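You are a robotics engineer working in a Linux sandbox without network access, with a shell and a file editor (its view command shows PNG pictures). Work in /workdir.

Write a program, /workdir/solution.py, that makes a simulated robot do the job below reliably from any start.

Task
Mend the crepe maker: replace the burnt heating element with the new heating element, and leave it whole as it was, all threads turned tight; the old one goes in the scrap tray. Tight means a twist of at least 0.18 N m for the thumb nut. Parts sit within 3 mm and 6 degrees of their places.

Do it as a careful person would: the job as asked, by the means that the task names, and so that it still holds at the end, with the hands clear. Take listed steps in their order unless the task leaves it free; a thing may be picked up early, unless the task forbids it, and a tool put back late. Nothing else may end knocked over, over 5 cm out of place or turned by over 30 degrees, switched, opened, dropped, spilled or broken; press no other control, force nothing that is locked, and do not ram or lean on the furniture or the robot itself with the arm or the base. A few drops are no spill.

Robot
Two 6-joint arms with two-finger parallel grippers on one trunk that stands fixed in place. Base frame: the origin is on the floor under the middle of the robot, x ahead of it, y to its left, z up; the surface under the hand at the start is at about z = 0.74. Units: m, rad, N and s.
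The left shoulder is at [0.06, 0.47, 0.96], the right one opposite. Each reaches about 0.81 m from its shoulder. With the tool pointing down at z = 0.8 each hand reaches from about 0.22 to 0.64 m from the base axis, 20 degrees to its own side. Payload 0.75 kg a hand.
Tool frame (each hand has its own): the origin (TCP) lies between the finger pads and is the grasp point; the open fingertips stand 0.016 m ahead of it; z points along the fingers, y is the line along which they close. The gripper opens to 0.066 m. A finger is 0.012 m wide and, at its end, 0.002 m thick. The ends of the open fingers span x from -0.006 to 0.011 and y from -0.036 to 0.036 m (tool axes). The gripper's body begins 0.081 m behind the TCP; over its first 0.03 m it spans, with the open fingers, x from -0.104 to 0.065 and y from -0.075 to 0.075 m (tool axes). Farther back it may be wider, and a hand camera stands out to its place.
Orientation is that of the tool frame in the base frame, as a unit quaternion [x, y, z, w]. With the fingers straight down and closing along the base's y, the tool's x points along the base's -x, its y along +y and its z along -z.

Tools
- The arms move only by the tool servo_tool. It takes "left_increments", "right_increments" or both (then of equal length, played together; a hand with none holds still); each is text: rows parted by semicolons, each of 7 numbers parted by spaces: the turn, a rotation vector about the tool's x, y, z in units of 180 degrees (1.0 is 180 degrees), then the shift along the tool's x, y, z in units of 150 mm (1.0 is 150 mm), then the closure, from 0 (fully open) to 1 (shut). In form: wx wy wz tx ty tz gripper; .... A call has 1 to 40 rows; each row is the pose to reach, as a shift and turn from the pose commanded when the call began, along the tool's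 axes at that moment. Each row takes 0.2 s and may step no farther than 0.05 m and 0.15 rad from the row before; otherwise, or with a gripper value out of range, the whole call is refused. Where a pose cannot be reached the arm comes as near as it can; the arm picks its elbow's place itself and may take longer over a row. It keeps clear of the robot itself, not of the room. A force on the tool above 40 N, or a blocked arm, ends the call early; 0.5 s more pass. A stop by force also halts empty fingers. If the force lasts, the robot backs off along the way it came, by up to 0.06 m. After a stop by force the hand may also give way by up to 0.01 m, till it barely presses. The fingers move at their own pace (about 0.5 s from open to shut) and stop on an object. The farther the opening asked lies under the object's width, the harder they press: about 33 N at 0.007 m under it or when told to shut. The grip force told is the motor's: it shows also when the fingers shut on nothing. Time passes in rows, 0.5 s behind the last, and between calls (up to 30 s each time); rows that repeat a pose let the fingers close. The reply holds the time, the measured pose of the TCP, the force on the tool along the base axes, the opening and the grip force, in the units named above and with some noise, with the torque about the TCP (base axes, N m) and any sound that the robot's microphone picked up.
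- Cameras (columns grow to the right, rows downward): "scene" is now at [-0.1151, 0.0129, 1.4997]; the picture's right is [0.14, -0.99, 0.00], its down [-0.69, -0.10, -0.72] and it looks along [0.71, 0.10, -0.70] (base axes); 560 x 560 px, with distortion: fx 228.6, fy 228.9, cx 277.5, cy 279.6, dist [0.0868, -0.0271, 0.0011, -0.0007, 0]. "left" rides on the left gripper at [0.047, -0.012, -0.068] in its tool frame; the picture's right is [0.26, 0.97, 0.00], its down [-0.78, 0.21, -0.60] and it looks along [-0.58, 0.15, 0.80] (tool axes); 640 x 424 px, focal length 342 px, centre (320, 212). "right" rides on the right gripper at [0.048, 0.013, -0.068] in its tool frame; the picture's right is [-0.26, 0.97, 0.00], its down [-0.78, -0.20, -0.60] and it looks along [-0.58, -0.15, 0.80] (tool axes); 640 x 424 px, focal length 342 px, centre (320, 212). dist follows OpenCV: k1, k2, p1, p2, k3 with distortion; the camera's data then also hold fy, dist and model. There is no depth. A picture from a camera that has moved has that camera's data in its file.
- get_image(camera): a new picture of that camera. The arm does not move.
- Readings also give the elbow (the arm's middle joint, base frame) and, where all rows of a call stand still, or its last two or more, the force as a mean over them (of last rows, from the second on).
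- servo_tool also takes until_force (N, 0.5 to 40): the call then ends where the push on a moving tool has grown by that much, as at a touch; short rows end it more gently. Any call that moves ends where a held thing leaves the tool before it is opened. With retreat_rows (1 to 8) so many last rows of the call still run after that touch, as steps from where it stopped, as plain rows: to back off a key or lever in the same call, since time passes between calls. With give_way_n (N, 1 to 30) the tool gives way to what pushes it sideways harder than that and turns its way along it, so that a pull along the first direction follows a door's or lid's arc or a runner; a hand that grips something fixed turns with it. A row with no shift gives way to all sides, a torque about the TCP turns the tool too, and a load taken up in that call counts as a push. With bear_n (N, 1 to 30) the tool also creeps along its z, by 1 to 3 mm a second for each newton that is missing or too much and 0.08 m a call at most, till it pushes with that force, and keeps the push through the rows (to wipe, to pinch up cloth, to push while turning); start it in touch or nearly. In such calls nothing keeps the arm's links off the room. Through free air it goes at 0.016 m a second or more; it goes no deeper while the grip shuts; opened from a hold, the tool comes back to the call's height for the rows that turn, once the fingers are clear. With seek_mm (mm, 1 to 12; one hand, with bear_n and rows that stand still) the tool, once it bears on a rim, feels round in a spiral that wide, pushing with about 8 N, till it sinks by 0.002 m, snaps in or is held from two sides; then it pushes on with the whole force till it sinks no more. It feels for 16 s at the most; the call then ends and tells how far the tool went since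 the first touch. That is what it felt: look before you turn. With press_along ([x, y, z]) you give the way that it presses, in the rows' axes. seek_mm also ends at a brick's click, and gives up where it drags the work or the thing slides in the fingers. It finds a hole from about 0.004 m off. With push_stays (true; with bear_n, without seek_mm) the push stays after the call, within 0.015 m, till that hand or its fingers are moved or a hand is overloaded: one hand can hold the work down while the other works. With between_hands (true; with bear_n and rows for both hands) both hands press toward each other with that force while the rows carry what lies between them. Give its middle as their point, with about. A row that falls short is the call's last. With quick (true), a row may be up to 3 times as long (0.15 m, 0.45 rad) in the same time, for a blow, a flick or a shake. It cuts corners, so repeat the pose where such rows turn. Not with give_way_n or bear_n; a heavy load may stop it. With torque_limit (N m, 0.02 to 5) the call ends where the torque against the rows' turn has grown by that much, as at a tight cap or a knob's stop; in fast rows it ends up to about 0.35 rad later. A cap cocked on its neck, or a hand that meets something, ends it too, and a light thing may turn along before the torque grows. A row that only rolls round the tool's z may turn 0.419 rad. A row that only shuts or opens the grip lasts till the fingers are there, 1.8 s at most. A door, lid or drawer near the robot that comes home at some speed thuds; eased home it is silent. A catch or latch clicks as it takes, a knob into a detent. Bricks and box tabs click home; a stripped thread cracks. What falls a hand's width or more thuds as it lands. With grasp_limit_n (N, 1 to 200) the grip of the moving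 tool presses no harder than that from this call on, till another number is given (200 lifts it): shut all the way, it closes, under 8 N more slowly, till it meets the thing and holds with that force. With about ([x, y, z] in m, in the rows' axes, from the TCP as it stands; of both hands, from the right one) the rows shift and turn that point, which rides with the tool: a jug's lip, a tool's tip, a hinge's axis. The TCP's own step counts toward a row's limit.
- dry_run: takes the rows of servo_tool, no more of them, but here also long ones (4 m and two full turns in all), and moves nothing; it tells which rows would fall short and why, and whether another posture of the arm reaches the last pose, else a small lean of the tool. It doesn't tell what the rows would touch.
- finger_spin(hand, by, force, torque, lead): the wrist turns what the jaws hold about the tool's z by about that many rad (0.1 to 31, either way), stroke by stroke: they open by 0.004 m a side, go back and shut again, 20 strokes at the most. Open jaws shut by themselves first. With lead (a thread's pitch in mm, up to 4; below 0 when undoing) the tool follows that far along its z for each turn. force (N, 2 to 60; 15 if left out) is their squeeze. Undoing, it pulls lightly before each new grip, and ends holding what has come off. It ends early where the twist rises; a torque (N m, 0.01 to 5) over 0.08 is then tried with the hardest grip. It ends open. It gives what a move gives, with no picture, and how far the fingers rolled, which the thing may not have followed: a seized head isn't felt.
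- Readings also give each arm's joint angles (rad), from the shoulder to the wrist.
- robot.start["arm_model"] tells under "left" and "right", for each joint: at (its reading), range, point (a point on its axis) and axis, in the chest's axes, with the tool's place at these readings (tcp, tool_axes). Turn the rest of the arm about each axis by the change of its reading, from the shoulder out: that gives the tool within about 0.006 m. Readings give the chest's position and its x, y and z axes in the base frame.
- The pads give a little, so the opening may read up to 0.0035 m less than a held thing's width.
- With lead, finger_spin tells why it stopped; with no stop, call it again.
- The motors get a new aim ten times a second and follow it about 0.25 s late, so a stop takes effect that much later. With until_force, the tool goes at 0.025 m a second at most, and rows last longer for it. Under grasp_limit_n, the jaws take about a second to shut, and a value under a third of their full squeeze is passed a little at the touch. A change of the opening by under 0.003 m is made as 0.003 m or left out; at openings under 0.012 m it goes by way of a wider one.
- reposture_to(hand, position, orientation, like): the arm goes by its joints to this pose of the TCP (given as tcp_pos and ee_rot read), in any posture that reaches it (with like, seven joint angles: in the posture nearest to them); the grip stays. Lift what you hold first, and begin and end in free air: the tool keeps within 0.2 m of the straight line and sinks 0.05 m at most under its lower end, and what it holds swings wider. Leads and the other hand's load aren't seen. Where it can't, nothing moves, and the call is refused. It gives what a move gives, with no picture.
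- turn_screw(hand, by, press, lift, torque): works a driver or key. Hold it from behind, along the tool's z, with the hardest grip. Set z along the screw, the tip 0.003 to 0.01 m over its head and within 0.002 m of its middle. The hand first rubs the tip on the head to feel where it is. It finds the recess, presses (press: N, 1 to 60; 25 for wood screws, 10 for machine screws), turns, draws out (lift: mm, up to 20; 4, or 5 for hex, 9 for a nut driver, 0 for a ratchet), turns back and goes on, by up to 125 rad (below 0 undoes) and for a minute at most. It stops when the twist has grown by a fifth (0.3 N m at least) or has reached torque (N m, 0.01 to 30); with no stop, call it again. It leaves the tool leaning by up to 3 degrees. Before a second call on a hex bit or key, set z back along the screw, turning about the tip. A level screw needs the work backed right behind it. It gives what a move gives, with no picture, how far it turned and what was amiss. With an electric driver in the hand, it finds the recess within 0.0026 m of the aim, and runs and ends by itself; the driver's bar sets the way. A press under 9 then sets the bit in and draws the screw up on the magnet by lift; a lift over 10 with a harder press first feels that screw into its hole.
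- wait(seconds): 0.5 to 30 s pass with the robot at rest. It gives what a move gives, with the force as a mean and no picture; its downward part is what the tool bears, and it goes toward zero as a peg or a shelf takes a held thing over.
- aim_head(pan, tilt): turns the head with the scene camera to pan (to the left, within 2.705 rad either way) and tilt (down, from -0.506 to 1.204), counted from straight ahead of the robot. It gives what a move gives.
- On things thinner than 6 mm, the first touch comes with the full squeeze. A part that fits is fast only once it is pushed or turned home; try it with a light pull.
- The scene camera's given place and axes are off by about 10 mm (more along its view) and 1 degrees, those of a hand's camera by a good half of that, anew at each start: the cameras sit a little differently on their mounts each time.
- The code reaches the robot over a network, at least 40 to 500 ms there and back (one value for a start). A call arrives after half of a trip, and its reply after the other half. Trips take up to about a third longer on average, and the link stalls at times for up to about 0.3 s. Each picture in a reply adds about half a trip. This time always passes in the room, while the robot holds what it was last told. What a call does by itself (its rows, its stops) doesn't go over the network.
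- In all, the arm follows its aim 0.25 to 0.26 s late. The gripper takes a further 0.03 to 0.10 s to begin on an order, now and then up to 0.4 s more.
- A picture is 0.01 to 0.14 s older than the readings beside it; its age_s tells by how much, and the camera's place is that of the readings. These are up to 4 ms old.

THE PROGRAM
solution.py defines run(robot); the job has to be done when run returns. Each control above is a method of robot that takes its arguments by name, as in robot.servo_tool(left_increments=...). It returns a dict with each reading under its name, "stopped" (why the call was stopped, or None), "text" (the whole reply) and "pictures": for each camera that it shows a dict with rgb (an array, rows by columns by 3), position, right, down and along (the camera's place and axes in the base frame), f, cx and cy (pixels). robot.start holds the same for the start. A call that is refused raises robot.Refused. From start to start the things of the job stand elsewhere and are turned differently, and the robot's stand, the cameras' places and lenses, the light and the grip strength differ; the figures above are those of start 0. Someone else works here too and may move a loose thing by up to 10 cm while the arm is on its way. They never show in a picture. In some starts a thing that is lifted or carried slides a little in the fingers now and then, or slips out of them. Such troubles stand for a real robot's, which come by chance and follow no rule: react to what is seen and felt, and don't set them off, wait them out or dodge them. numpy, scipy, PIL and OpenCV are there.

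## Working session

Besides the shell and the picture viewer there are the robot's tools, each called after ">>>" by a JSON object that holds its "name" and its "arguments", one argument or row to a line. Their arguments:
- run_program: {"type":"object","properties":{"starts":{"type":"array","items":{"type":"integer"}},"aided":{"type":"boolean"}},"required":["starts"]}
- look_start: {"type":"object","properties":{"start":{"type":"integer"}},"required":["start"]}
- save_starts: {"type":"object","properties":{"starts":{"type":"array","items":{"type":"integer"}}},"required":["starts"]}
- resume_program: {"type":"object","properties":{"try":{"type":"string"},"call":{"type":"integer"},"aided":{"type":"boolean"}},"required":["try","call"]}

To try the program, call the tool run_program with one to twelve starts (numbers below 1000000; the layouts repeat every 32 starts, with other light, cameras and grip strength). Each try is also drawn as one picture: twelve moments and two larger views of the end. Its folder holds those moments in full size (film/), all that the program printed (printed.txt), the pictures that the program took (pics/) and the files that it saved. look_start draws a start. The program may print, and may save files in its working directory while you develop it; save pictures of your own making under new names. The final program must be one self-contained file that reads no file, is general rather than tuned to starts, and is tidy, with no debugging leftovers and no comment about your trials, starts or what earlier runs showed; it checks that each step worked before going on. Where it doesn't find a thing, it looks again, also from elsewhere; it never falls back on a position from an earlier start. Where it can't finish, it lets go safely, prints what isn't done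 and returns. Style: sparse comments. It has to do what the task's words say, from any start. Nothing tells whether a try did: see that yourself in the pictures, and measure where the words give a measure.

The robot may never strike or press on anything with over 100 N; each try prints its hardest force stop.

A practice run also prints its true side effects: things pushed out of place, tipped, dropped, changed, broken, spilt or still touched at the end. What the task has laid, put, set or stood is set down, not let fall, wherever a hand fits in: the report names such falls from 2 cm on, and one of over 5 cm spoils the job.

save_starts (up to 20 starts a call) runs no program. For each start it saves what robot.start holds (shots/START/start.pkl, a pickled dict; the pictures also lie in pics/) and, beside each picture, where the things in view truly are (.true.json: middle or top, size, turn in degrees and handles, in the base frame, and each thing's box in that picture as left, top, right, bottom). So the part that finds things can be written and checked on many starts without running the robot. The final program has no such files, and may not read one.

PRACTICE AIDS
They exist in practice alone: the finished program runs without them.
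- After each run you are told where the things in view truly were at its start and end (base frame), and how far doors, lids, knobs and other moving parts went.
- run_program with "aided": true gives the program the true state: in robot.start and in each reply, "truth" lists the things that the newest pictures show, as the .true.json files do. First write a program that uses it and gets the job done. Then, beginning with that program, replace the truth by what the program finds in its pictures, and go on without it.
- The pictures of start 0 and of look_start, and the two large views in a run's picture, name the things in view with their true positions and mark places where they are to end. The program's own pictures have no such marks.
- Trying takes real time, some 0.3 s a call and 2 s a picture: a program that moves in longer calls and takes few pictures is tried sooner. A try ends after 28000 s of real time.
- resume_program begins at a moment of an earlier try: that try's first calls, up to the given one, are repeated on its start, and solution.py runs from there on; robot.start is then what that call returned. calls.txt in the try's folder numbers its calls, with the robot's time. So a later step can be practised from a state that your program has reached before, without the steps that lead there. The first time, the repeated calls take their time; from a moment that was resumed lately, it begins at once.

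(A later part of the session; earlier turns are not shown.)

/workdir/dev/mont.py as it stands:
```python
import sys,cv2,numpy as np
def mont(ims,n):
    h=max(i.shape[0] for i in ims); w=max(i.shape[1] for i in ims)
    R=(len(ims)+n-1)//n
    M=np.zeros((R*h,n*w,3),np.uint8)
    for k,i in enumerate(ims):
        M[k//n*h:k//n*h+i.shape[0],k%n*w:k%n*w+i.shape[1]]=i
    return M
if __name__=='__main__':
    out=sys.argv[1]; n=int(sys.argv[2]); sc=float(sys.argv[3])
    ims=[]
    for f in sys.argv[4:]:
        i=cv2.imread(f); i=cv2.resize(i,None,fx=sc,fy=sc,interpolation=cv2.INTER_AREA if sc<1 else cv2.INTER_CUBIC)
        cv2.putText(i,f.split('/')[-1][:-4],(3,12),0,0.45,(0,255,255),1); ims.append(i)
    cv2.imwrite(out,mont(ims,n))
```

View /workdir/pics/sc0.png

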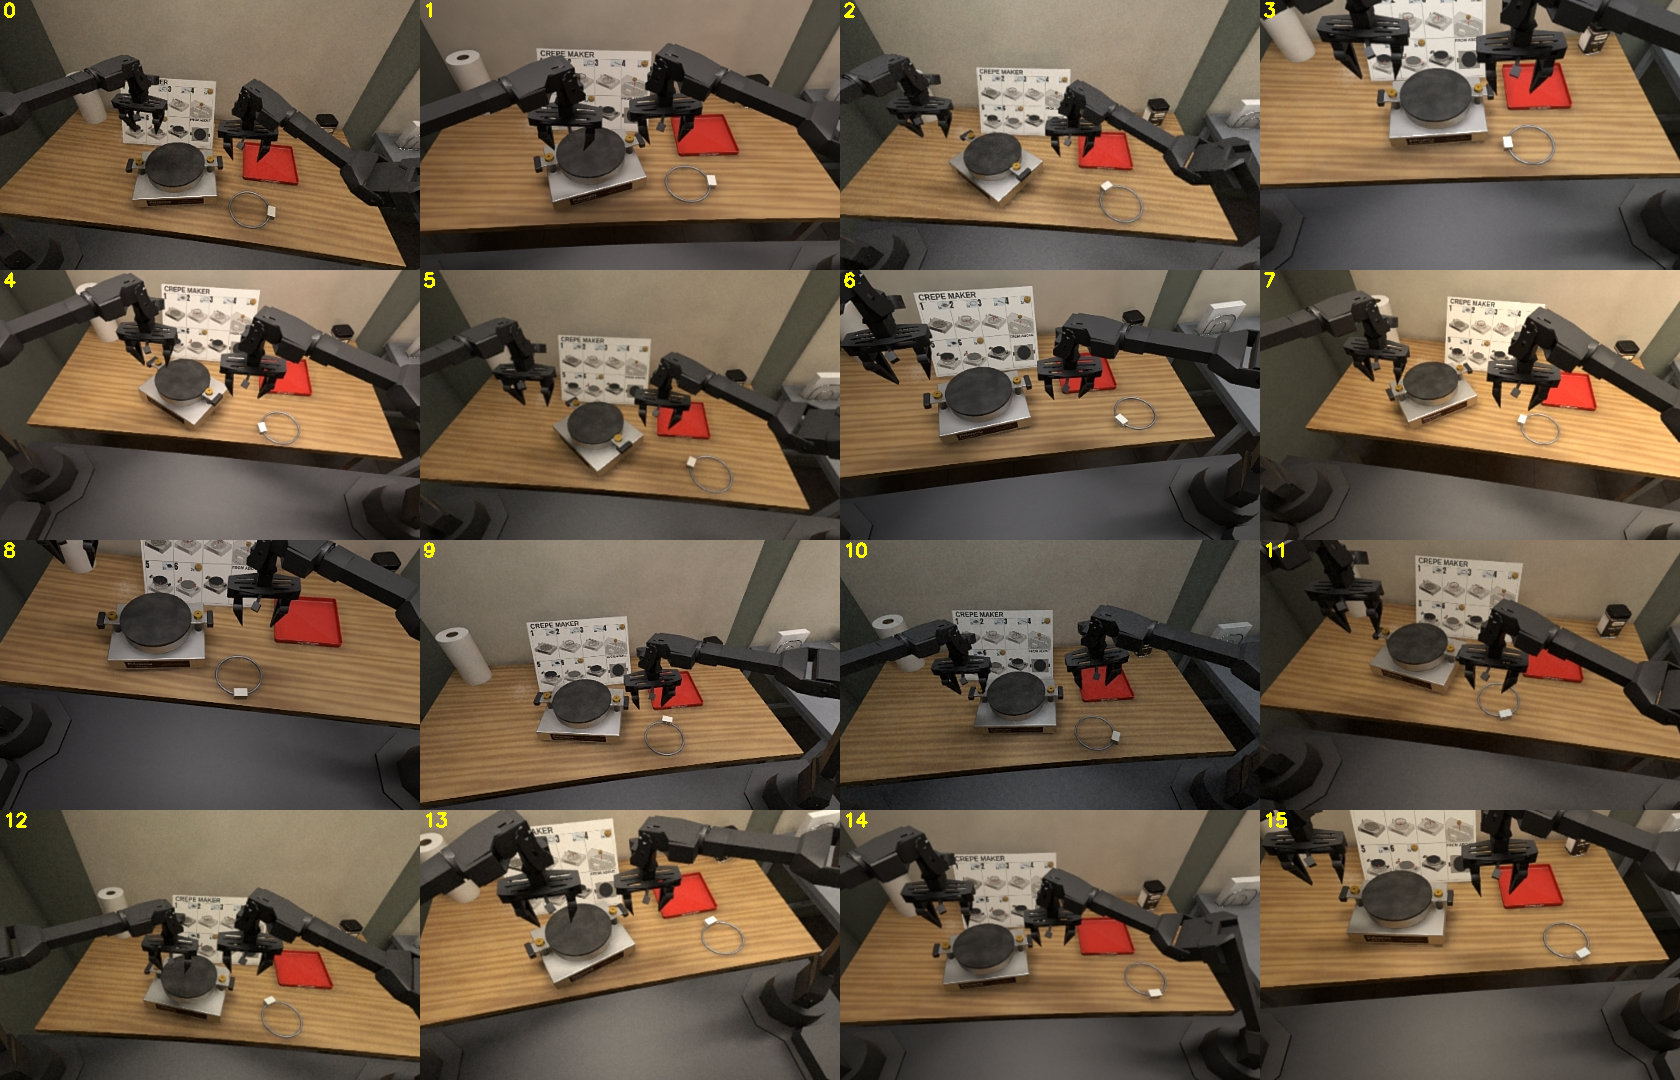

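View /workdir/pics/sc16.png

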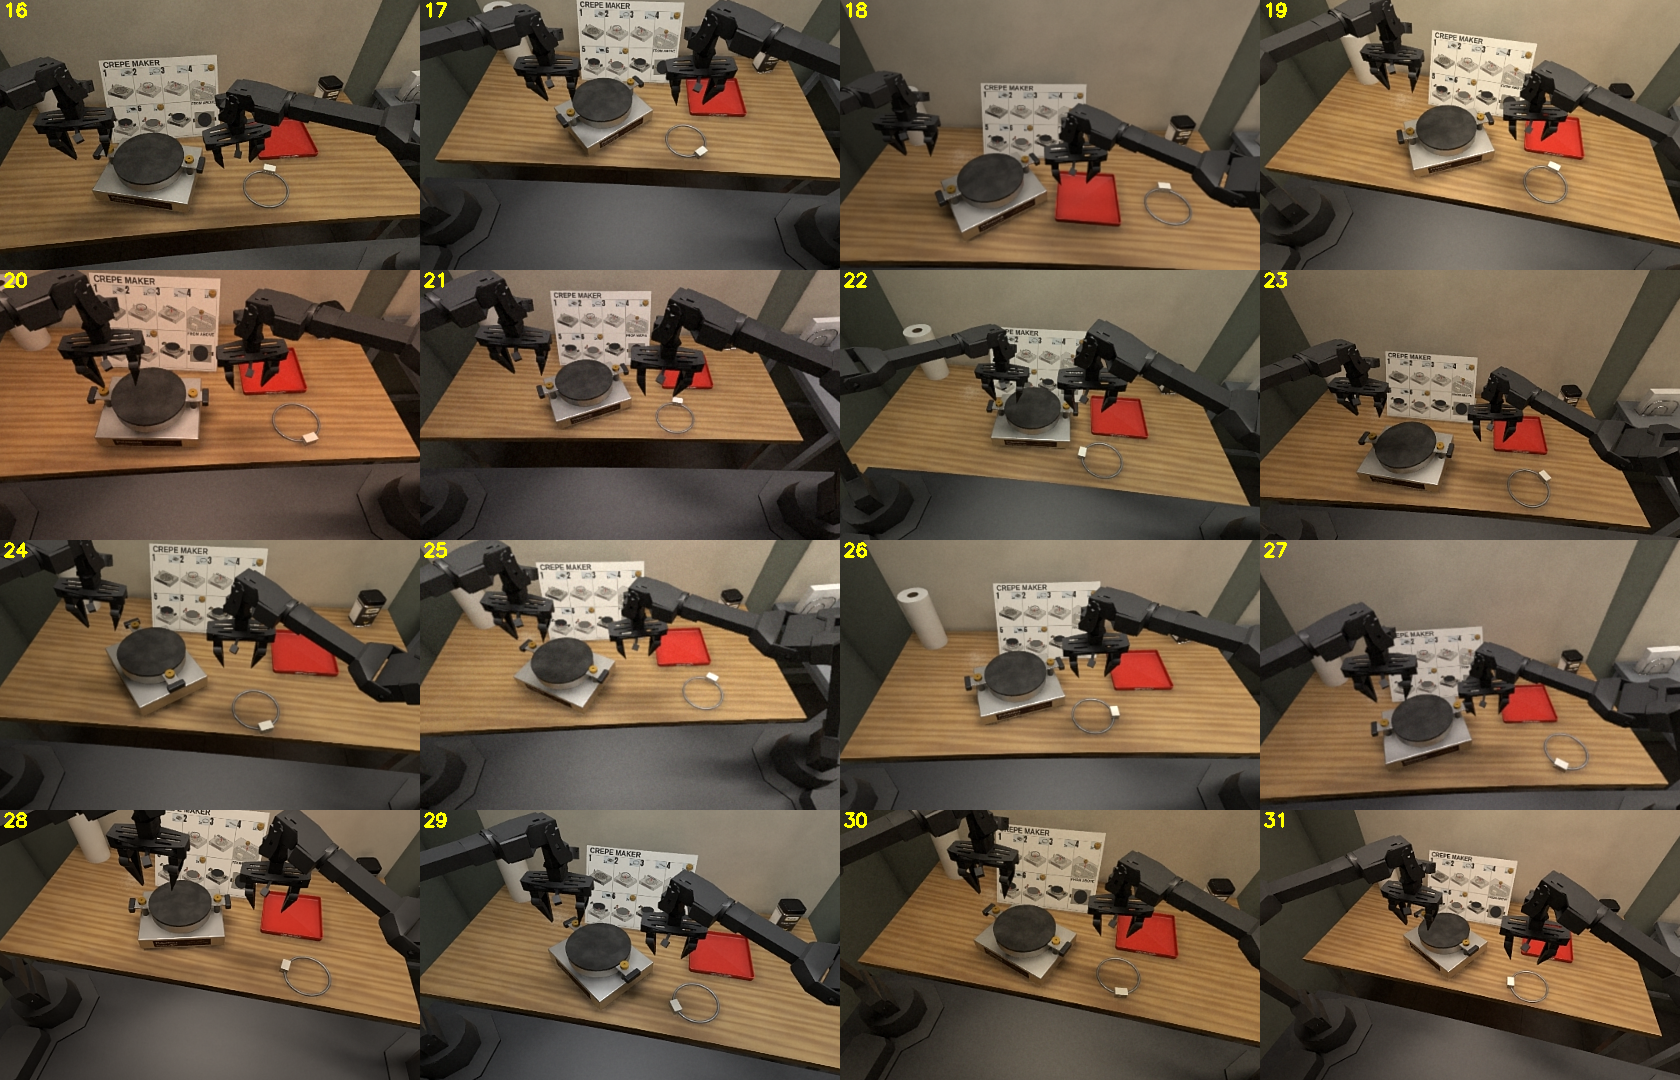

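```bash
cd /workdir; cat > dev/base0.py <<'E'
import numpy as np, cv2, pickle, json, os
from scipy.spatial.transform import Rotation as Rot

def down(yaw=0.0, pitch=0.0):
    return Rot.from_euler('z', yaw).as_matrix() @ Rot.from_euler('y', -pitch).as_matrix() @ np.diag([-1., 1, -1])

class Bot:
    def __init__(s, robot):
        s.r = robot; s.last = robot.start
        s.cmd = {h: s.pose(h) for h in ('left', 'right')}
        s.g = {'left': 0.0, 'right': 0.0}
    def pose(s, h):
        return np.array(s.last[h + '_tcp_pos']), Rot.from_quat(s.last[h + '_ee_rot']).as_matrix()
    def rows(s, h, p, R, g, n):
        p0, R0 = s.cmd[h]
        w = Rot.from_matrix(R0.T @ R).as_rotvec(); t = R0.T @ (p - p0)
        return '; '.join(' '.join('%.6f' % v for v in (*(w * k / n / np.pi), *(t * k / n / 0.15), g)) for k in range(1, n + 1))
    def move(s, h, p=None, R=None, g=None, step=0.03, **kw):
        p0, R0 = s.cmd[h]
        p = p0 if p is None else np.array(p, float); R = R0 if R is None else R
        if g is not None: s.g[h] = g
        n = int(max(np.linalg.norm(p - p0) / step, Rot.from_matrix(R0.T @ R).magnitude() / 0.12)) + 1
        s.last = s.r.servo_tool(**{h + '_increments': s.rows(h, p, R, s.g[h], n)}, **kw)
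        s.cmd[h] = (p, R)
        q, Q = s.pose(h)
        print('move', h, np.round(p, 4), 'err', np.round((q - p) * 1e3, 1), np.round(np.degrees(Rot.from_matrix(Q @ R.T).as_rotvec()), 1), 'F', s.last[h + '_force'], s.last['stopped'], list(s.last.get('pictures', {})))
        return s.last
    def pic(s, c):
        s.last = s.r.get_image(camera=c)
        return s.last['pictures'][c]
E
cat dev/base0.py > solution.py; cat >> solution.py <<'E'
def run(robot):
    b = Bot(robot)
    print(os.getcwd(), os.listdir('.'))
    print(robot.start.get('truth'))
    b.move('right', [0.35, -0.3, 1.05], down())
    print(b.last['text'])
    for z, x in ((1.03, 0.6), (0.94, 0.56)):
        for y in (0.42, 0.32, 0.22, 0.12):
            b.move('left', [x, y, z], down(-0.26, 0.15))
            b.pic('left')
    print(b.last['text'])
    print(b.last.get('truth'))
    b.move('left', [0.45, 0.2, 1.0], down())
    b.pic('left')
    b.move('left', [0.40, 0.33, 0.93], down())
    b.pic('left')
    b.move('left', [0.35, 0.36, 0.90], down(0,0.4))
    b.pic('left')
    b.move('right', [0.30, -0.1, 0.86], down())
    b.pic('right')
    b.pic('scene')
    print(b.last['text'])
E
```

```text
(no output)
```

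>>> {"name": "run_program", "arguments": {
  "starts": [0],
  "aided": true
}}

```text
start 0: the program ran to its end; ended at 24 s after 26 calls; force stops 0; side effects: none; picture: runs/004_start0/film.png
truly, at the start (base frame, m): crepe maker housing middle [0.451, 0.2, 0.801], turned -79.0 degrees; heating element middle [0.361, -0.095, 0.752], turned -8.0 degrees; crepe plate middle [0.451, 0.2, 0.834], turned -79.0 degrees; thumb nut middle [0.427, 0.328, 0.858], turned -79.0 degrees; thumb nut middle [0.475, 0.072, 0.858], turned -79.0 degrees; maker scrap top [0.6, -0.17, 0.744], turned -90.0 degrees; leaflet middle [0.74, 0.298, 0.873], turned -88.0 degrees; scrap tray middle [0.6, -0.17, 0.751], turned -90.0 degrees
truly, at the end (base frame, m): crepe maker housing middle [0.451, 0.2, 0.801], turned -79.0 degrees; heating element middle [0.361, -0.095, 0.752], turned -8.0 degrees; crepe plate middle [0.451, 0.2, 0.834], turned -79.0 degrees; thumb nut middle [0.427, 0.328, 0.858], turned -79.0 degrees; thumb nut middle [0.475, 0.072, 0.858], turned -79.0 degrees; maker scrap top [0.6, -0.17, 0.744], turned -90.0 degrees; scrap tray middle [0.6, -0.17, 0.751], turned -90.0 degrees; leaflet middle [0.74, 0.298, 0.873], turned -88.0 degrees
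0, 1.686, 0.009, 1.52, 0.525]
right_elbow: [0.0961, -0.4489, 1.263]
right joints allow a turn about the tool's z of: [2.443, -3.491]
chest position: [-0.0, -0.0001, 0.96]
chest axes: [[1.0, 0.0, 0.0], [0.0, 1.0, 0.0], [0.0, 0.0, 1.0]]
head pan, tilt: [0.14, 0.771]
move left [0.6  0.42 1.03] err [-2.1 -3.8 -1. ] [-0.2  0.5  0.2] F [-11.1, 0.3, -4.2] None []
move left [0.6  0.32 1.03] err [-1.7  1.2  0.7] [-0.3  0.4  0. ] F [-8.7, 2.7, -3.3] None []
move left [0.6  0.22 1.03] err [-1.5 59.4 -5.4] [ 0.1  1.2 -0.2] F [-0.6, 0.1, -1.0] None []
move left [0.6  0.12 1.03] err [ -1.  154.6   1.5] [-0.3 -0.3  0. ] F [-3.3, 1.9, 0.4] None []
move left [0.56 0.42 0.94] err [ -3.8 151.9  -3.7] [-0.7  0.2  0.3] F [4.1, 0.8, 1.2] None []
move left [0.56 0.32 0.94] err [ -4.1 152.2  -9.8] [-0.7  1.  -0.2] F [9.1, 0.8, -0.2] None []
move left [0.56 0.22 0.94] err [ -6.1 154.   -2.1] [-0.4  0.3 -0.1] F [-8.9, 2.3, -1.3] None []
move left [0.56 0.12 0.94] err [ -4.7 154.6  -0.8] [-0.1  0.3 -0.1] F [-8.4, 4.2, -1.9] None []
taken
[{'name': 'crepe maker housing', 'centre': [0.451, 0.2, 0.801], 'size': [0.3, 0.24, 0.123], 'yaw': -79.0, 'tilt': 0, 'foot_top_z': [0.74, 0.863]}, {'name': 'heating element', 'centre': [0.361, -0.095, 0.752], 'size': [0.152, 0.164, 0.025], 'yaw': -8.0, 'tilt': 0, 'foot_top_z': [0.74, 0.765]}, {'name': 'crepe plate', 'centre': [0.451, 0.2, 0.834], 'size': [0.354, 0.219, 0.042], 'yaw': -79.0, 'tilt': 0, 'foot_top_z': [0.813, 0.855]}, {'name': 'thumb nut', 'centre': [0.427, 0.328, 0.858], 'size': [0.028, 0.028, 0.018], 'yaw': -79.0, 'tilt': 0, 'foot_top_z': [0.849, 0.867]}, {'name': 'thumb nut', 'centre': [0.475, 0.072, 0.858], 'size': [0.028, 0.028, 0.018], 'yaw': -79.0, 'tilt': 0, 'foot_top_z': [0.849, 0.867]}, {'name': 'maker scrap', 'top': [0.6, -0.17, 0.744], 'size':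 [0.214, 0.209], 'yaw': -90.0}, {'name': 'leaflet', 'centre': [0.74, 0.298, 0.873], 'size': [0.42, 0.193, 0.265], 'yaw': -88.0, 'tilt': 0, 'foot_top_z': [0.74, 1.005]}, {'name': 'scrap tray', 'centre': [0.6, -0.17, 0.751], 'size': [0.22, 0.215, 0.022], 'yaw': -90.0, 'tilt': 0, 'foot_top_z': [0.74, 0.762]}]
move left [0.45 0.2  1.  ] err [ -4.7 150.3  -3.9] [-0.2  0.2 -0.6] F [4.8, -1.3, -0.1] None []
move left [0.4  0.33 0.93] err [ -1.9 149.2  -3.2] [-0.5  0.5  0.1] F [6.0, -0.9, -0.5] None []
move left [0.35 0.36 0.9 ] err [ -2.2 148.6  -1.3] [-0.7  0.1 -0.1] F [5.7, 0.6, 0.4] None []
move right [ 0.3  -0.1   0.86] err [-0.4 -3.9  4. ] [0.  0.  0.2] F [-4.4, -5.1, 0.1] None []
taken
```

```bash
cd /workdir; ls -R runs/004_start0 | head -80; head -c 3500 runs/004_start0/printed.txt; echo; cat runs/004_start0/calls.txt | cut -c1-200 | head; python3 dev/mont.py pics/a.png 3 0.8 runs/004_start0/pics/0{02,03,04,05,06,07,08,09,10,11,12,13,14}_*.png 2>&1 | tail -1
```

```text
runs/004_start0:
calls.txt
film
film.png
pics
printed.txt
solution.py

runs/004_start0/film:
00_0s.png
01_6s.png
02_6s.png
03_11s.png
04_11s.png
05_18s.png
06_18s.png
07_24s.png
08_24s.png
09_24s.png
10_24s.png
11_24s.png

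runs/004_start0/pics:
000_left.json
000_left.png
000_right.json
000_right.png
000_scene.json
000_scene.png
003_left.json
003_left.png
006_left.json
006_left.png
008_left.json
008_left.png
010_left.json
010_left.png
012_left.json
012_left.png
015_left.json
015_left.png
017_left.json
017_left.png
019_left.json
019_left.png
022_left.json
022_left.png
024_left.json
024_left.png
026_left.json
026_left.png
029_right.json
029_right.png
030_scene.json
030_scene.png
/workdir/runs/004_start0 ['.link', 'solution.py', 'printed.txt', 'pics']
[{'name': 'crepe maker housing', 'centre': [0.451, 0.2, 0.801], 'size': [0.3, 0.24, 0.123], 'yaw': -79.0, 'tilt': 0, 'foot_top_z': [0.74, 0.863]}, {'name': 'heating element', 'centre': [0.361, -0.095, 0.752], 'size': [0.152, 0.164, 0.025], 'yaw': -8.0, 'tilt': 0, 'foot_top_z': [0.74, 0.765]}, {'name': 'crepe plate', 'centre': [0.451, 0.2, 0.834], 'size': [0.354, 0.219, 0.042], 'yaw': -79.0, 'tilt': 0, 'foot_top_z': [0.813, 0.855]}, {'name': 'thumb nut', 'centre': [0.427, 0.328, 0.858], 'size': [0.028, 0.028, 0.018], 'yaw': -79.0, 'tilt': 0, 'foot_top_z': [0.849, 0.867]}, {'name': 'thumb nut', 'centre': [0.475, 0.072, 0.858], 'size': [0.028, 0.028, 0.018], 'yaw': -79.0, 'tilt': 0, 'foot_top_z': [0.849, 0.867]}, {'name': 'maker scrap', 'top': [0.6, -0.17, 0.744], 'size': [0.214, 0.209], 'yaw': -90.0}, {'name': 'leaflet', 'centre': [0.74, 0.298, 0.873], 'size': [0.42, 0.193, 0.265], 'yaw': -88.0, 'tilt': 0, 'foot_top_z': [0.74, 1.005]}, {'name': 'scrap tray', 'centre': [0.6, -0.17, 0.751], 'size': [0.22, 0.215, 0.022], 'yaw': -90.0, 'tilt': 0, 'foot_top_z': [0.74, 0.762]}]
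move right [ 0.35 -0.3   1.05] err [ 3.7  1.6 -3. ] [ 0.3  0.5 -0.2] F [5.8, 3.7, 1.7] None []
clock: 2.5
left_tcp_pos: [0.4187, 0.2727, 1.0334]
left_ee_rot: [0.001, 1.0, 0.003, -0.009]
left_force: [-0.1, 0.1, 0.6]
left_wrist_torque: [0.09, 0.04, 0.02]
left_opening: 0.066
left_grip_force: 0.0
left_joint angles: [0.501, 0.183, 0.0, 1.422, 0.003, 1.553, 0.499]
left_elbow: [0.1589, 0.4149, 1.244]
right_tcp_pos: [0.3537, -0.2984, 1.047]
right_ee_rot: [0.002, 1.0, 0.003, -0.004]
right_force: [5.8, 3.7, 1.7]
right_wrist_torque: [-0.08, 0.08, -0.11]
right_opening: 0.066
right_grip_force: 0.2
right_joint angles: [0.524, -0.061, 0.0, 1.686, 0.009, 1.52, 0.525]
right_elbow: [0.0961, -0.4489, 1.263]
right joints allow a turn about the tool's z of: [2.443, -3.491]
chest position: [-0.0, -0.0001, 0.96]
chest axes: [[1.0, 0.0, 0.0], [0.0, 1.0, 0.0], [0.0, 0.0, 1.0]]
head pan, tilt: [0.14, 0.771]
move left [0.6  0.42 1.03] err [-2.1 -3.8 -1. ] [-0.2  0.5  0.2] F [-11.1, 0.3, -4.2] None []
move left [0.6  0.32 1.03] err [-1.7  1.2  0.7] [-0.3  0.4  0. ] F [-8.7, 2.7, -3.3] None []
move left [0.6  0.22 1.03] err [-1.5 59.4 -5.4] [ 0.1  1.2 -0.2] F [-0.6, 0.1, -1.0] None []
move left [0.6  0.12 1.03] err [ -1.  154.6   1.5] [-0.3 -0.3  0. ] F [-3.3, 1.9, 0.4] None []
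move left [0.56 0.42 0.94] err [ -3.8 151.9  -3.7] [-0.7  0.2  0.3] F [4.1, 0.8, 1.2] None []
move left [0.56 0.32 0.94] err [ -4.1 152.2  -9.8] [-0.7  1.  -0.2] F [9.1, 0.8, -0.2] None []
move left [0.56 0.22 0.94] err [ -6.1 154.   -2.1] [-0.4  0.3 -0.1] F [-8.9, 2.3, -1.3] None []
move left [0.56 0.12 0.94] err [ -4.7 154.6  -0.8] [-0.1  0.3 -0.1] F [-8.4, 4.2, -1.9] None []
taken
[{'name': 'crepe maker housing', 'centre': [0.451, 0.2, 0.801], 'size': [0.3, 0.24, 0.123], 'yaw': -79.0, 'tilt': 0, 'foot_top_z': [0.74, 0.863]}, {'name': 'heating element', 'centre': [0.361, -0.095, 0.752], 'size': [0.152, 0.164, 0.025], 'yaw': -8.0, 'tilt': 0, 'foot_top_z': [0.74, 0.765]}, {'name': 'crepe plate', 'centre': [0.451, 0.2, 0.834], 'size': [0.354, 0.219, 0.042], 'yaw': -79.0, 'tilt': 0, 'foot_top_z': [0.813, 0.855]}, {'name': 'thumb nut', 'centre': [0.427, 0.328, 0.858], 'size': [0.028, 0.028, 0.018], 'yaw': -79.0, 'tilt': 0, 'foot_top_z': [0.849, 0.867]}, {'name': 'thumb nut', 'centre': [0.475, 0.072, 0.858], 'size': [0.028, 0.028, 0.018], 'yaw': -79.0, 'tilt
1 2.5 s servo_tool
2 4.7 s servo_tool
3 4.7 s get_image
4 6.4 s servo_tool
5 6.4 s get_image
6 7.4 s servo_tool
7 7.5 s get_image
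8 8.3 s servo_tool
9 8.4 s get_image
10 11.3 s servo_tool
```

```bash
cd /workdir; python3 dev/mont.py pics/a.png 3 1 runs/004_start0/pics/0{03,06,08,10,15,17,19,22,29}_*.png
```

```text
(no output)
```

View /workdir/pics/a.png

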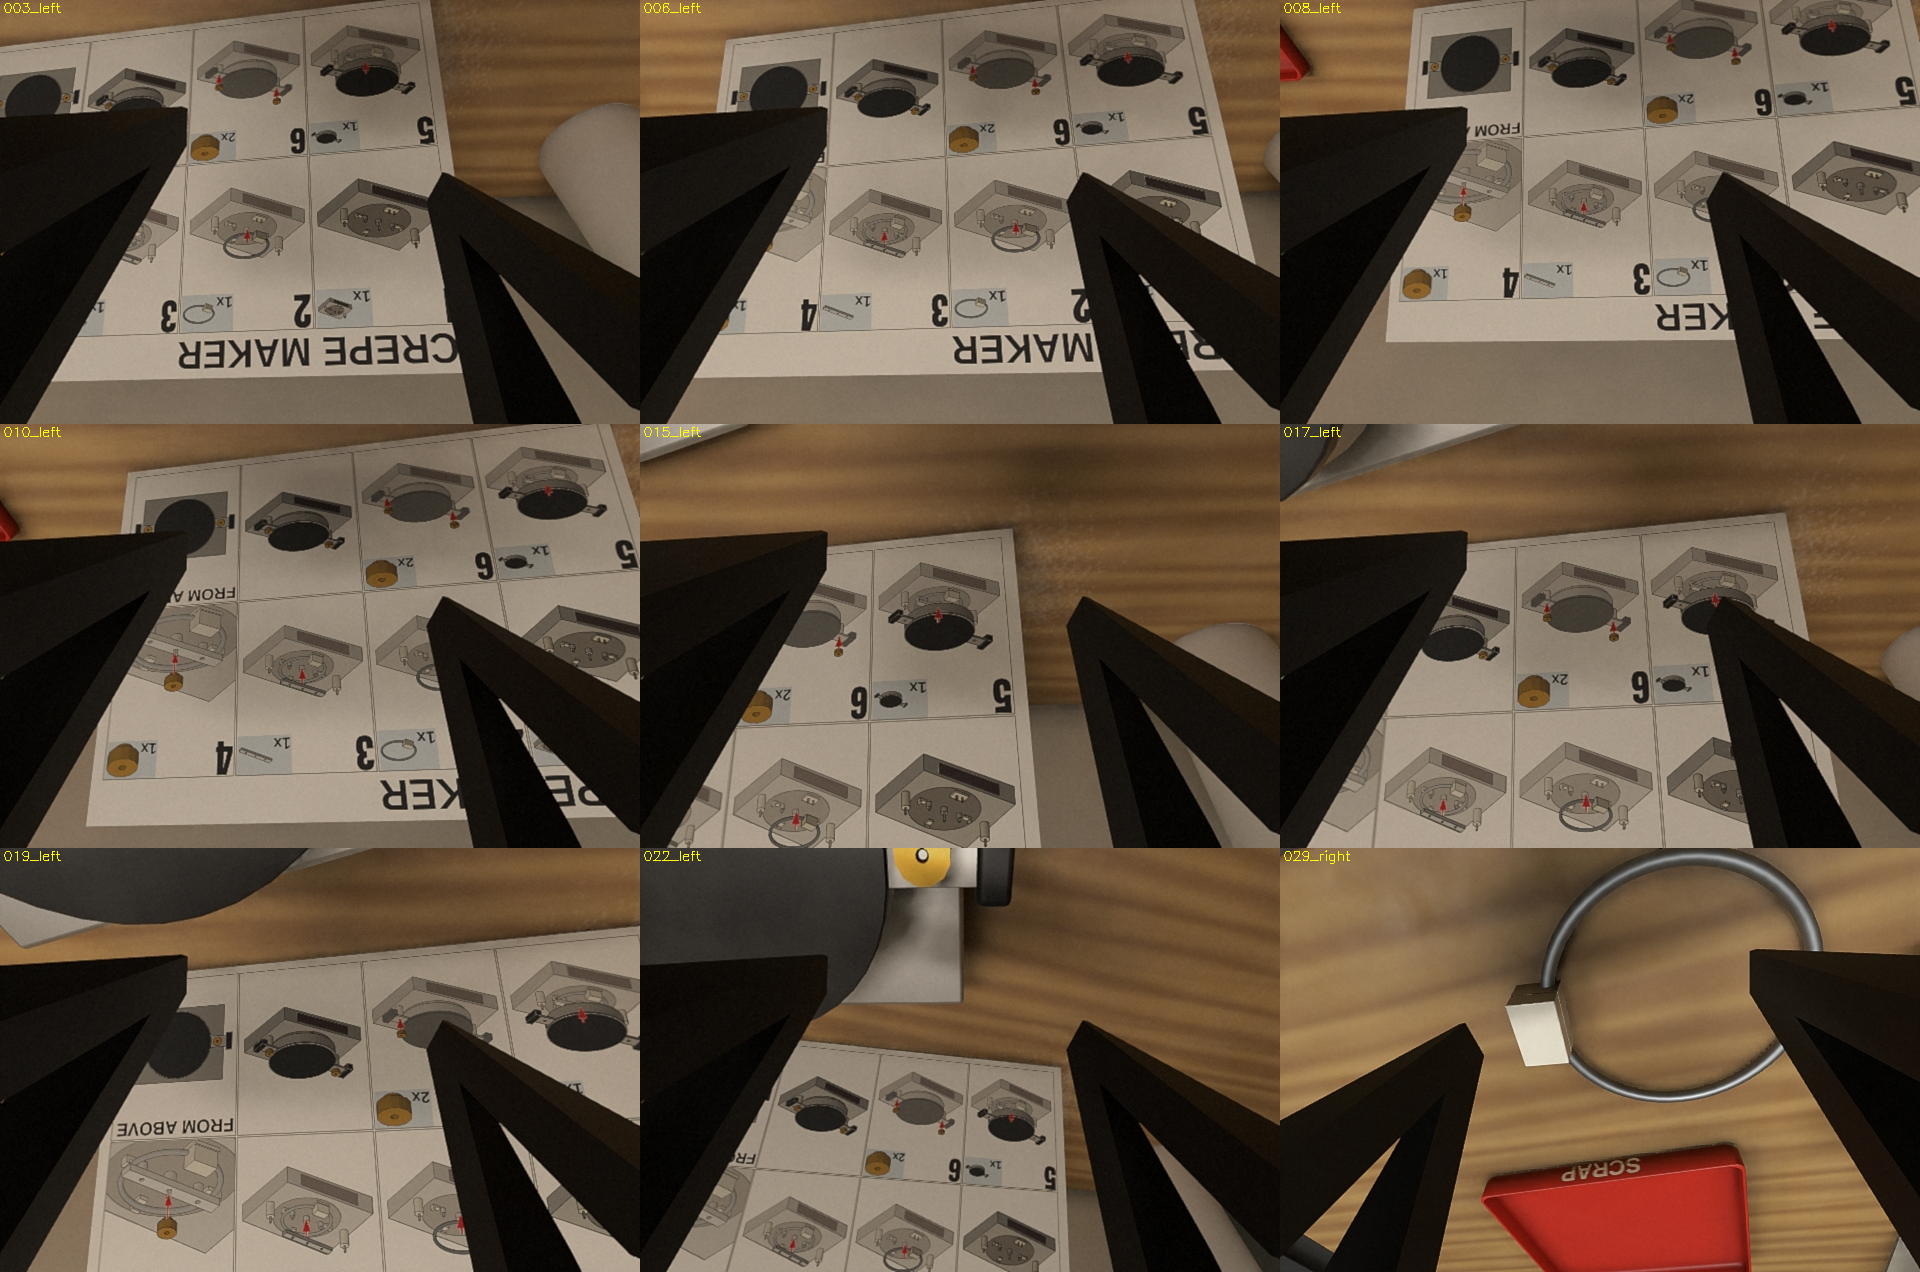

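```bash
cd /workdir; cat > dev/kin.py <<'E'
import pickle, numpy as np
from scipy.spatial.transform import Rotation as Rot
np.set_printoptions(precision=4,suppress=True)
for s in (0,1,9):
  d=pickle.load(open(f'shots/{s}/start.pkl','rb'))
  for h in ('left','right'):
    m=d['arm_model'][h]
    P=np.array(m['point']);A=np.array(m['axis']);q=np.array(m['at'])
    tcp=np.array(m['tcp']);T=np.array(m['tool_axes']).T
    # bring to zero
    for i in range(6,-1,-1):
        if i==2: continue
        R=Rot.from_rotvec(-q[i]*A[i]/np.linalg.norm(A[i])).as_matrix()
        for j in range(i+1,7):
            P[j]=P[i]+R@(P[j]-P[i]);A[j]=R@A[j]
        tcp=P[i]+R@(tcp-P[i]);T=R@T
    print(s,h);print(np.c_[P,A]);print(tcp);print(T)
E
python3 dev/kin.py | head -60
```

```text
0 left
[[ 0.06    0.47   -0.0481  0.      0.     -1.    ]
 [ 0.06    0.47    0.      0.      1.      0.    ]
 [ 0.06    0.47    0.      0.      0.      0.    ]
 [ 0.1195  0.4699  0.3     0.      1.     -0.    ]
 [ 0.1195  0.47    0.5    -0.0001 -0.     -1.0001]
 [ 0.1195  0.47    0.6     0.      1.      0.    ]
 [ 0.1195  0.47    0.7047 -0.0001  0.     -1.    ]]
[0.1195 0.47   0.7997]
[[ 1.      0.001  -0.0007]
 [-0.0009  1.     -0.    ]
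 [ 0.0007  0.      1.    ]]
0 right
[[ 0.06   -0.47   -0.048   0.      0.      1.    ]
 [ 0.06   -0.47    0.      0.0001  1.      0.    ]
 [ 0.06   -0.47    0.      0.      0.      0.    ]
 [ 0.1195 -0.47    0.2999  0.0001  1.      0.    ]
 [ 0.1195 -0.47    0.5    -0.0001  0.      1.    ]
 [ 0.1195 -0.47    0.6    -0.      1.     -0.0001]
 [ 0.1196 -0.47    0.7048 -0.0001  0.0001  1.    ]]
[ 0.1195 -0.47    0.7998]
[[ 1.     -0.0008 -0.0009]
 [ 0.0009  1.      0.    ]
 [ 0.0008 -0.0001  1.    ]]
1 left
[[ 0.06    0.47   -0.0481  0.      0.     -1.    ]
 [ 0.06    0.47    0.      0.      1.      0.    ]
 [ 0.06    0.47    0.      0.      0.      0.    ]
 [ 0.1196  0.47    0.3     0.      1.      0.    ]
 [ 0.1196  0.4699  0.5    -0.0001  0.     -1.    ]
 [ 0.1196  0.4699  0.6    -0.      1.     -0.    ]
 [ 0.1196  0.47    0.7048 -0.0001  0.     -1.    ]]
[0.1196 0.47   0.7998]
[[ 1.      0.0009 -0.0006]
 [-0.0009  1.      0.    ]
 [ 0.0007 -0.      1.    ]]
1 right
[[ 0.06   -0.47   -0.048   0.      0.      1.    ]
 [ 0.06   -0.47    0.      0.      1.      0.    ]
 [ 0.06   -0.47    0.      0.      0.      0.    ]
 [ 0.1196 -0.47    0.3     0.      1.      0.    ]
 [ 0.1196 -0.47    0.5     0.     -0.      1.    ]
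 [ 0.1197 -0.47    0.5999  0.0001  1.      0.    ]
 [ 0.1196 -0.47    0.7047  0.0001  0.      1.    ]]
[ 0.1196 -0.47    0.7997]
[[ 1.     -0.0007 -0.0007]
 [ 0.0007  1.     -0.    ]
 [ 0.0007 -0.      1.    ]]
9 left
[[ 0.06    0.47   -0.048   0.      0.     -1.    ]
 [ 0.06    0.47    0.     -0.0001  1.      0.    ]
 [ 0.06    0.47    0.      0.      0.      0.    ]
 [ 0.1195  0.47    0.3    -0.0001  1.     -0.    ]
 [ 0.1195  0.4699  0.5     0.0001  0.     -1.    ]
 [ 0.1195  0.47    0.6001 -0.0001  1.      0.0001]
 [ 0.1195  0.47    0.7048  0.      0.0001 -1.    ]]
[0.1195 0.47   0.7999]
[[ 1.      0.0006 -0.0008]
 [-0.0007  1.     -0.0001]
 [ 0.0008  0.0001  1.    ]]
```

```bash
cd /workdir; cat > dev/base0.py <<'E'
import numpy as np, cv2, pickle, json, os
from scipy.spatial.transform import Rotation as Rot
np.set_printoptions(precision=4, suppress=True, linewidth=200)

def down(yaw=0.0, pitch=0.0):
    return Rot.from_euler('z', yaw).as_matrix() @ Rot.from_euler('y', -pitch).as_matrix() @ np.diag([-1., 1, -1])

LOG = []
class Bot:
    def __init__(s, robot):
        s.r = robot; s.last = robot.start
        s.cmd = {h: s.pose(h) for h in ('left', 'right')}
        s.g = {h: float(np.clip(1 - s.last[h + '_opening'] / 0.066, 0, 1)) for h in s.cmd}
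        for h in s.cmd:
            if s.last[h + '_grip_force'] > 3: s.g[h] = 1.0
        s.n = 0
    def pose(s, h):
        return np.array(s.last[h + '_tcp_pos']), Rot.from_quat(s.last[h + '_ee_rot']).as_matrix()
    def call(s, name, **kw):
        r = getattr(s.r, name)(**kw)
        if 'left_tcp_pos' in r: s.last = r
        LOG.append(dict(name=name, kw=kw, cmd=dict(s.cmd), r={k: v for k, v in r.items() if k != 'pictures'}))
        return r
    def rows(s, h, p, R, g, n, hold=0):
        p0, R0 = s.cmd[h]
        w = Rot.from_matrix(R0.T @ R).as_rotvec(); t = R0.T @ (p - p0)
        return '; '.join(' '.join('%.6f' % v for v in (*(w * k / n / np.pi), *(t * k / n / 0.15), g)) for k in list(range(1, n + 1)) + [n] * hold)
    def extra(s):
        return ' | '.join(l for l in s.last['text'].split('\n') if not l.startswith(('left_', 'right_', 'chest', 'head', 'clock')) and 'joints allow' not in l)
    def show(s, h, tag=''):
        q, Q = s.pose(h); p, R = s.cmd[h]
        print(tag, h, q, 'err', np.round((q - p) * 1e3, 1), np.round(np.degrees(Rot.from_matrix(Q @ R.T).as_rotvec()), 1), 'F', s.last[h + '_force'], 'T', s.last[h + '_wrist_torque'], 'op', s.last[h + '_opening'], s.last[h + '_grip_force'], s.last['stopped'] or '', s.extra())
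    def move(s, h, p=None, R=None, g=None, step=0.03, hold=0, **kw):
        p0, R0 = s.cmd[h]
        p = p0 if p is None else np.array(p, float); R = R0 if R is None else R
        if g is not None: s.g[h] = g
        n = int(max(np.linalg.norm(p - p0) / step, Rot.from_matrix(R0.T @ R).magnitude() / 0.12)) + 1
        rows = s.rows(h, p, R, s.g[h], n, hold)
        s.cmd[h] = (p, R)
        s.call('servo_tool', **{h + '_increments': rows}, **kw)
        s.show(h, 'move')
        if s.last['stopped'] or np.linalg.norm(s.pose(h)[0] - p) > 0.03: s.cmd[h] = s.pose(h)
        return s.last
    def pic(s, c):
        r = s.r.get_image(camera=c)
        p = r['pictures'][c]
        s.n += 1
        pickle.dump(dict(pic=p, cam=c, last={k: v for k, v in s.last.items() if k != 'pictures'}, truth=r.get('truth')), open('v%03d.pkl' % s.n, 'wb'))
        return p
    def save(s):
        pickle.dump(LOG, open('log.pkl', 'wb'))
E
cat dev/base0.py > solution.py; cat >> solution.py <<'E'
def look(b, h, target, dist, yaw, pitch):
    R = down(yaw, pitch)
    sg = 1 if h == 'left' else -1
    c = np.array([0.047, -0.012 * sg, -0.068]); a = np.array([-0.58, 0.15 * sg, 0.8]); d = np.array([-0.78, 0.21 * sg, -0.6])
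    v = a - 0.25 * d; v /= np.linalg.norm(v)
    b.move(h, np.array(target) - R @ (c + dist * v), R)
    b.pic(h)

def run(robot):
    b = Bot(robot)
    b.move('right', [0.35, -0.3, 1.05], down())
    nut = [0.427, 0.328, 0.85]
    look(b, 'left', nut, 0.2, 0, 0)
    look(b, 'left', nut, 0.14, 0, 0)
    look(b, 'left', nut, 0.15, 0, 0.5)
    look(b, 'left', [0.427, 0.328, 0.83], 0.17, 0, 0.8)
    look(b, 'left', [0.427, 0.328, 0.83], 0.17, -0.6, 0.8)
    look(b, 'left', [0.427, 0.328, 0.83], 0.17, -1.2, 0.5)
    look(b, 'left', [0.451, 0.2, 0.83], 0.33, -1.2, 0.0)
    look(b, 'left', [0.451, 0.2, 0.83], 0.33, -0.5, 0.0)
    look(b, 'left', [0.451, 0.2, 0.83], 0.33, 0, 0.0)
    look(b, 'left', [0.75, 0.43, 0.90], 0.16, 0, 0.5)
    look(b, 'left', [0.75, 0.35, 0.90], 0.16, -0.2, 0.5)
    look(b, 'left', [0.75, 0.26, 0.90], 0.16, -0.3, 0.5)
    look(b, 'left', [0.75, 0.16, 0.90], 0.16, -0.4, 0.5)
    b.move('left', [0.4, 0.35, 1.0], down())
    el = [0.361, -0.095, 0.752]
    look(b, 'right', el, 0.25, 0, 0)
    look(b, 'right', [0.35, -0.17, 0.752], 0.15, 0, 0)
    look(b, 'right', [0.35, -0.17, 0.752], 0.17, 0, 0.6)
    look(b, 'right', [0.35, -0.17, 0.752], 0.17, 1.4, 0.6)
    b.save()
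E
python3 - <<'E'
import json,numpy as np
for s in range(32):
    T=json.load(open(f'/workdir/shots/{s}/pics/000_scene.true.json'))['things']
    H=[t for t in T if t['name']=='crepe maker housing'][0]
    c=np.array(H['centre'][:2]);a=np.radians(H['yaw']);u=np.array([np.cos(a),np.sin(a)])
    L=np.array([.06,.47]);R=np.array([.06,-.47])
    f=lambda p:'L%.3f R%.3f'%(np.linalg.norm(p-L),np.linalg.norm(p-R))
    print(s,c,H['yaw'],'| hl',f(c-.168*u),'| nl',f(c-.13*u),'| c',f(c),'| nr',f(c+.13*u),'| hr',f(c+.168*u))
E
```

```text
0 [0.451 0.2  ] -79.0 | hl L0.374 R0.909 | nl L0.393 R0.878 | c L0.475 R0.776 | nr L0.575 R0.683 | hr L0.607 R0.659
1 [0.485 0.096] -74.0 | hl L0.434 R0.820 | nl L0.462 R0.793 | c L0.566 R0.708 | nr L0.679 R0.638 | hr L0.713 R0.621
2 [0.465 0.277] -125.0 | hl L0.504 R1.017 | nl L0.487 R0.979 | c L0.449 R0.850 | nr L0.446 R0.721 | hr L0.452 R0.683
3 [0.476 0.076] -87.0 | hl L0.466 R0.822 | nl L0.487 R0.790 | c L0.573 R0.686 | nr L0.673 R0.593 | hr L0.704 R0.569
4 [0.491 0.162] -121.0 | hl L0.543 R0.933 | nl L0.535 R0.895 | c L0.530 R0.765 | nr L0.555 R0.635 | hr L0.568 R0.597
5 [0.464 0.188] -131.0 | hl L0.537 R0.938 | nl L0.523 R0.901 | c L0.493 R0.772 | nr L0.496 R0.644 | hr L0.503 R0.607
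6 [0.5   0.137] -82.0 | hl L0.449 R0.878 | nl L0.469 R0.848 | c L0.552 R0.750 | nr L0.650 R0.662 | hr L0.681 R0.639
7 [0.566 0.249] -53.0 | hl L0.414 R0.944 | nl L0.444 R0.927 | c L0.552 R0.879 | nr L0.668 R0.848 | hr L0.703 R0.843
8 [0.454 0.227] -82.0 | hl L0.378 R0.940 | nl L0.393 R0.907 | c L0.463 R0.801 | nr L0.555 R0.702 | hr L0.585 R0.675
9 [0.494 0.075] -101.0 | hl L0.520 R0.849 | nl L0.531 R0.814 | c L0.587 R0.697 | nr L0.664 R0.585 | hr L0.689 R0.553
10 [0.48  0.059] -94.0 | hl L0.496 R0.820 | nl L0.513 R0.786 | c L0.588 R0.675 | nr L0.679 R0.573 | hr L0.708 R0.545
11 [0.561 0.291] -102.0 | hl L0.536 R1.069 | nl L0.531 R1.033 | c L0.532 R0.911 | nr L0.564 R0.791 | hr L0.579 R0.757
12 [0.438 0.115] -99.0 | hl L0.446 R0.853 | nl L0.458 R0.817 | c L0.519 R0.696 | nr L0.601 R0.580 | hr L0.629 R0.547
13 [0.427 0.055] -71.0 | hl L0.404 R0.752 | nl L0.437 R0.725 | c L0.554 R0.641 | nr L0.676 R0.574 | hr L0.712 R0.558
14 [0.469 0.214] -83.0 | hl L0.399 R0.935 | nl L0.413 R0.903 | c L0.483 R0.797 | nr L0.573 R0.699 | hr L0.603 R0.672
15 [0.531 0.15 ] -96.0 | hl L0.512 R0.926 | nl L0.521 R0.892 | c L0.569 R0.779 | nr L0.641 R0.671 | hr L0.665 R0.641
16 [0.496 0.118] -105.0 | hl L0.516 R0.890 | nl L0.521 R0.854 | c L0.560 R0.732 | nr L0.624 R0.613 | hr L0.647 R0.579
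17 [0.51  0.134] -50.0 | hl L0.400 R0.809 | nl L0.436 R0.793 | c L0.562 R0.753 | nr L0.689 R0.734 | hr L0.726 R0.733
18 [0.478 0.224] -57.0 | hl L0.343 R0.896 | nl L0.373 R0.875 | c L0.485 R0.810 | nr L0.604 R0.762 | hr L0.640 R0.752
19 [0.466 0.19 ] -62.0 | hl L0.353 R0.872 | nl L0.382 R0.848 | c L0.493 R0.775 | nr L0.612 R0.718 | hr L0.647 R0.705
20 [0.423 0.142] -94.0 | hl L0.408 R0.865 | nl L0.422 R0.830 | c L0.489 R0.712 | nr L0.579 R0.598 | hr L0.607 R0.566
21 [0.54  0.158] -67.0 | hl L0.443 R0.886 | nl L0.470 R0.862 | c L0.572 R0.790 | nr L0.684 R0.735 | hr L0.718 R0.722
22 [0.473 0.13 ] -87.0 | hl L0.439 R0.868 | nl L0.457 R0.835 | c L0.535 R0.728 | nr L0.630 R0.630 | hr L0.660 R0.604
23 [0.421 0.274] -96.0 | hl L0.380 R0.987 | nl L0.380 R0.950 | c L0.411 R0.827 | nr L0.476 R0.706 | hr L0.500 R0.671
24 [0.51  0.249] -143.0 | hl L0.596 R1.007 | nl L0.572 R0.971 | c L0.501 R0.848 | nr L0.458 R0.728 | hr L0.451 R0.694
25 [0.453 0.203] -119.0 | hl L0.489 R0.947 | nl L0.481 R0.909 | c L0.475 R0.779 | nr L0.504 R0.649 | hr L0.518 R0.611
26 [0.499 0.112] -74.0 | hl L0.439 R0.841 | nl L0.466 R0.814 | c L0.566 R0.729 | nr L0.677 R0.659 | hr L0.711 R0.642
27 [0.455 0.15 ] -74.0 | hl L0.383 R0.856 | nl L0.409 R0.827 | c L0.508 R0.735 | nr L0.619 R0.656 | hr L0.653 R0.636
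28 [0.487 0.236] -76.0 | hl L0.393 R0.951 | nl L0.410 R0.921 | c L0.487 R0.825 | nr L0.583 R0.739 | hr L0.613 R0.717
29 [0.46  0.209] -127.0 | hl L0.517 R0.955 | nl L0.503 R0.917 | c L0.478 R0.788 | nr L0.486 R0.659 | hr L0.495 R0.621
30 [0.437 0.224] -111.0 | hl L0.446 R0.957 | nl L0.442 R0.919 | c L0.450 R0.790 | nr L0.494 R0.661 | hr L0.512 R0.624
31 [0.555 0.282] -120.0 | hl L0.581 R1.068 | nl L0.565 R1.030 | c L0.529 R0.900 | nr L0.525 R0.771 | hr L0.529 R0.733
```

>>> {"name": "run_program", "arguments": {
  "starts": [0],
  "aided": true
}}

```text
start 0: the program ran to its end; ended at 30 s after 36 calls; force stops 0; side effects: none; picture: runs/005_start0/film.png
truly, at the start (base frame, m): crepe maker housing middle [0.451, 0.2, 0.801], turned -79.0 degrees; heating element middle [0.361, -0.095, 0.752], turned -8.0 degrees; crepe plate middle [0.451, 0.2, 0.834], turned -79.0 degrees; thumb nut middle [0.427, 0.328, 0.858], turned -79.0 degrees; thumb nut middle [0.475, 0.072, 0.858], turned -79.0 degrees; maker scrap top [0.6, -0.17, 0.744], turned -90.0 degrees; leaflet middle [0.74, 0.298, 0.873], turned -88.0 degrees; scrap tray middle [0.6, -0.17, 0.751], turned -90.0 degrees
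truly, at the end (base frame, m): crepe maker housing middle [0.451, 0.2, 0.801], turned -79.0 degrees; heating element middle [0.361, -0.095, 0.752], turned -8.0 degrees; crepe plate middle [0.451, 0.2, 0.834], turned -79.0 degrees; thumb nut middle [0.427, 0.328, 0.858], turned -79.0 degrees; thumb nut middle [0.475, 0.072, 0.858], turned -79.0 degrees; burnt heating element middle [0.445, 0.199, 0.818], turned -79.0 degrees; maker scrap top [0.6, -0.17, 0.744], turned -90.0 degrees; leaflet middle [0.74, 0.298, 0.873], turned -88.0 degrees; scrap tray middle [0.6, -0.17, 0.751], turned -90.0 degrees; kitchen roll middle [0.807, 0.72, 0.855], turned -90.0 degrees
ched as far as the arm can: row 1 (row 1: the arm can't take that pose from this posture; short by 0.019 m and 0.07 rad)
move left [0.3581 0.3429 0.8897] err [ -16.5  162.1 -176.8] [ -8.3 -41.5 -21.7] F [-1.3, -0.1, -2.1] T [0.0, 0.09, -0.04] op 0.066 0.1  left hand out of reach, approached as far as the arm can: row 1 (row 1: the arm can't take that pose from this posture; short by 0.026 m and 0.087 rad)
move left [0.576  0.3959 0.9406] err [-124.6  -30.9  -23.1] [-2.  -5.  -9.3] F [-6.7, 0.5, 0.7] T [-0.04, -0.07, 0.03] op 0.066 0.1  left hand out of reach, approached as far as the arm can: row 9 (row 9: joint 4, 6 at its end (1 is at the shoulder); short by 0.019 m and 0.035 rad)
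move left [0.6614 0.3768 0.9563] err [-39.5  20.1  -7.4] [-2.7 -1.6  0.8] F [-10.8, 2.7, -1.0] T [-0.08, -0.06, -0.01] op 0.066 0.1  left hand out of reach, approached as far as the arm can: row 4 (row 4: joint 4, 6 at its end (1 is at the shoulder); short by 0.018 m and 0.035 rad)
move left [0.6748 0.342  0.959 ] err [-27.1  70.4  -4.7] [-2.7 -0.6  3.1] F [-10.6, 1.5, -1.3] T [0.04, -0.1, -0.03] op 0.066 0.1  left hand out of reach, approached as far as the arm can: row 2 (row 2: joint 4, 6 at its end (1 is at the shoulder); short by 0.022 m and 0.017 rad)
move left [0.6799 0.3165 0.9585] err [-23.3 140.2  -5.2] [-2.7 -0.3  6.5] F [-12.7, 1.9, -1.4] T [-0.09, -0.09, 0.06] op 0.066 0.1  left hand out of reach, approached as far as the arm can: row 2 (row 2: joint 4, 6 at its end (1 is at the shoulder); short by 0.029 m and 0.017 rad)
move left [0.6728 0.3187 0.9473] err [272.8 -31.3 -52.7] [ -6.3 -27.4 -15.4] F [14.0, -3.1, 0.5] T [-0.03, -0.08, -0.02] op 0.066 0.1  left hand out of reach, approached as far as the arm can: row 1 (row 1: joint 4, 6 at its end (1 is at the shoulder); short by 0.018 m and 0.035 rad)
move right [ 0.3125 -0.0853  0.9173] err [-2.  -2.   2.6] [-0.1  0.1  0.3] F [-4.4, -5.7, -0.5] T [-0.06, 0.09, 0.07] op 0.066 0.1  
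move right [ 0.3418 -0.1644  0.8271] err [0.9 3.4 4.7] [ 0.5 -0.3 -0.1] F [1.0, 2.8, 0.7] T [-0.07, 0.03, -0.07] op 0.066 0.0  
move right [ 0.2877 -0.1629  0.8182] err [1.5 3.  2.2] [ 0.6  0.2 -0.2] F [1.5, 3.3, -1.2] T [0.04, 0.07, 0.08] op 0.066 0.2  
move right [ 0.3141 -0.2011  0.8157] err [-21.   31.1  -0.3] [ -0.   -0.8 -33.4] F [-5.2, 14.7, -2.5] T [0.22, 0.09, -0.55] op 0.066 0.0  right hand out of reach, approached as far as the arm can: row 8 (row 8: joint 4, 6 at its end (1 is at the shoulder); short by 0.009 m and 0.122 rad)
```

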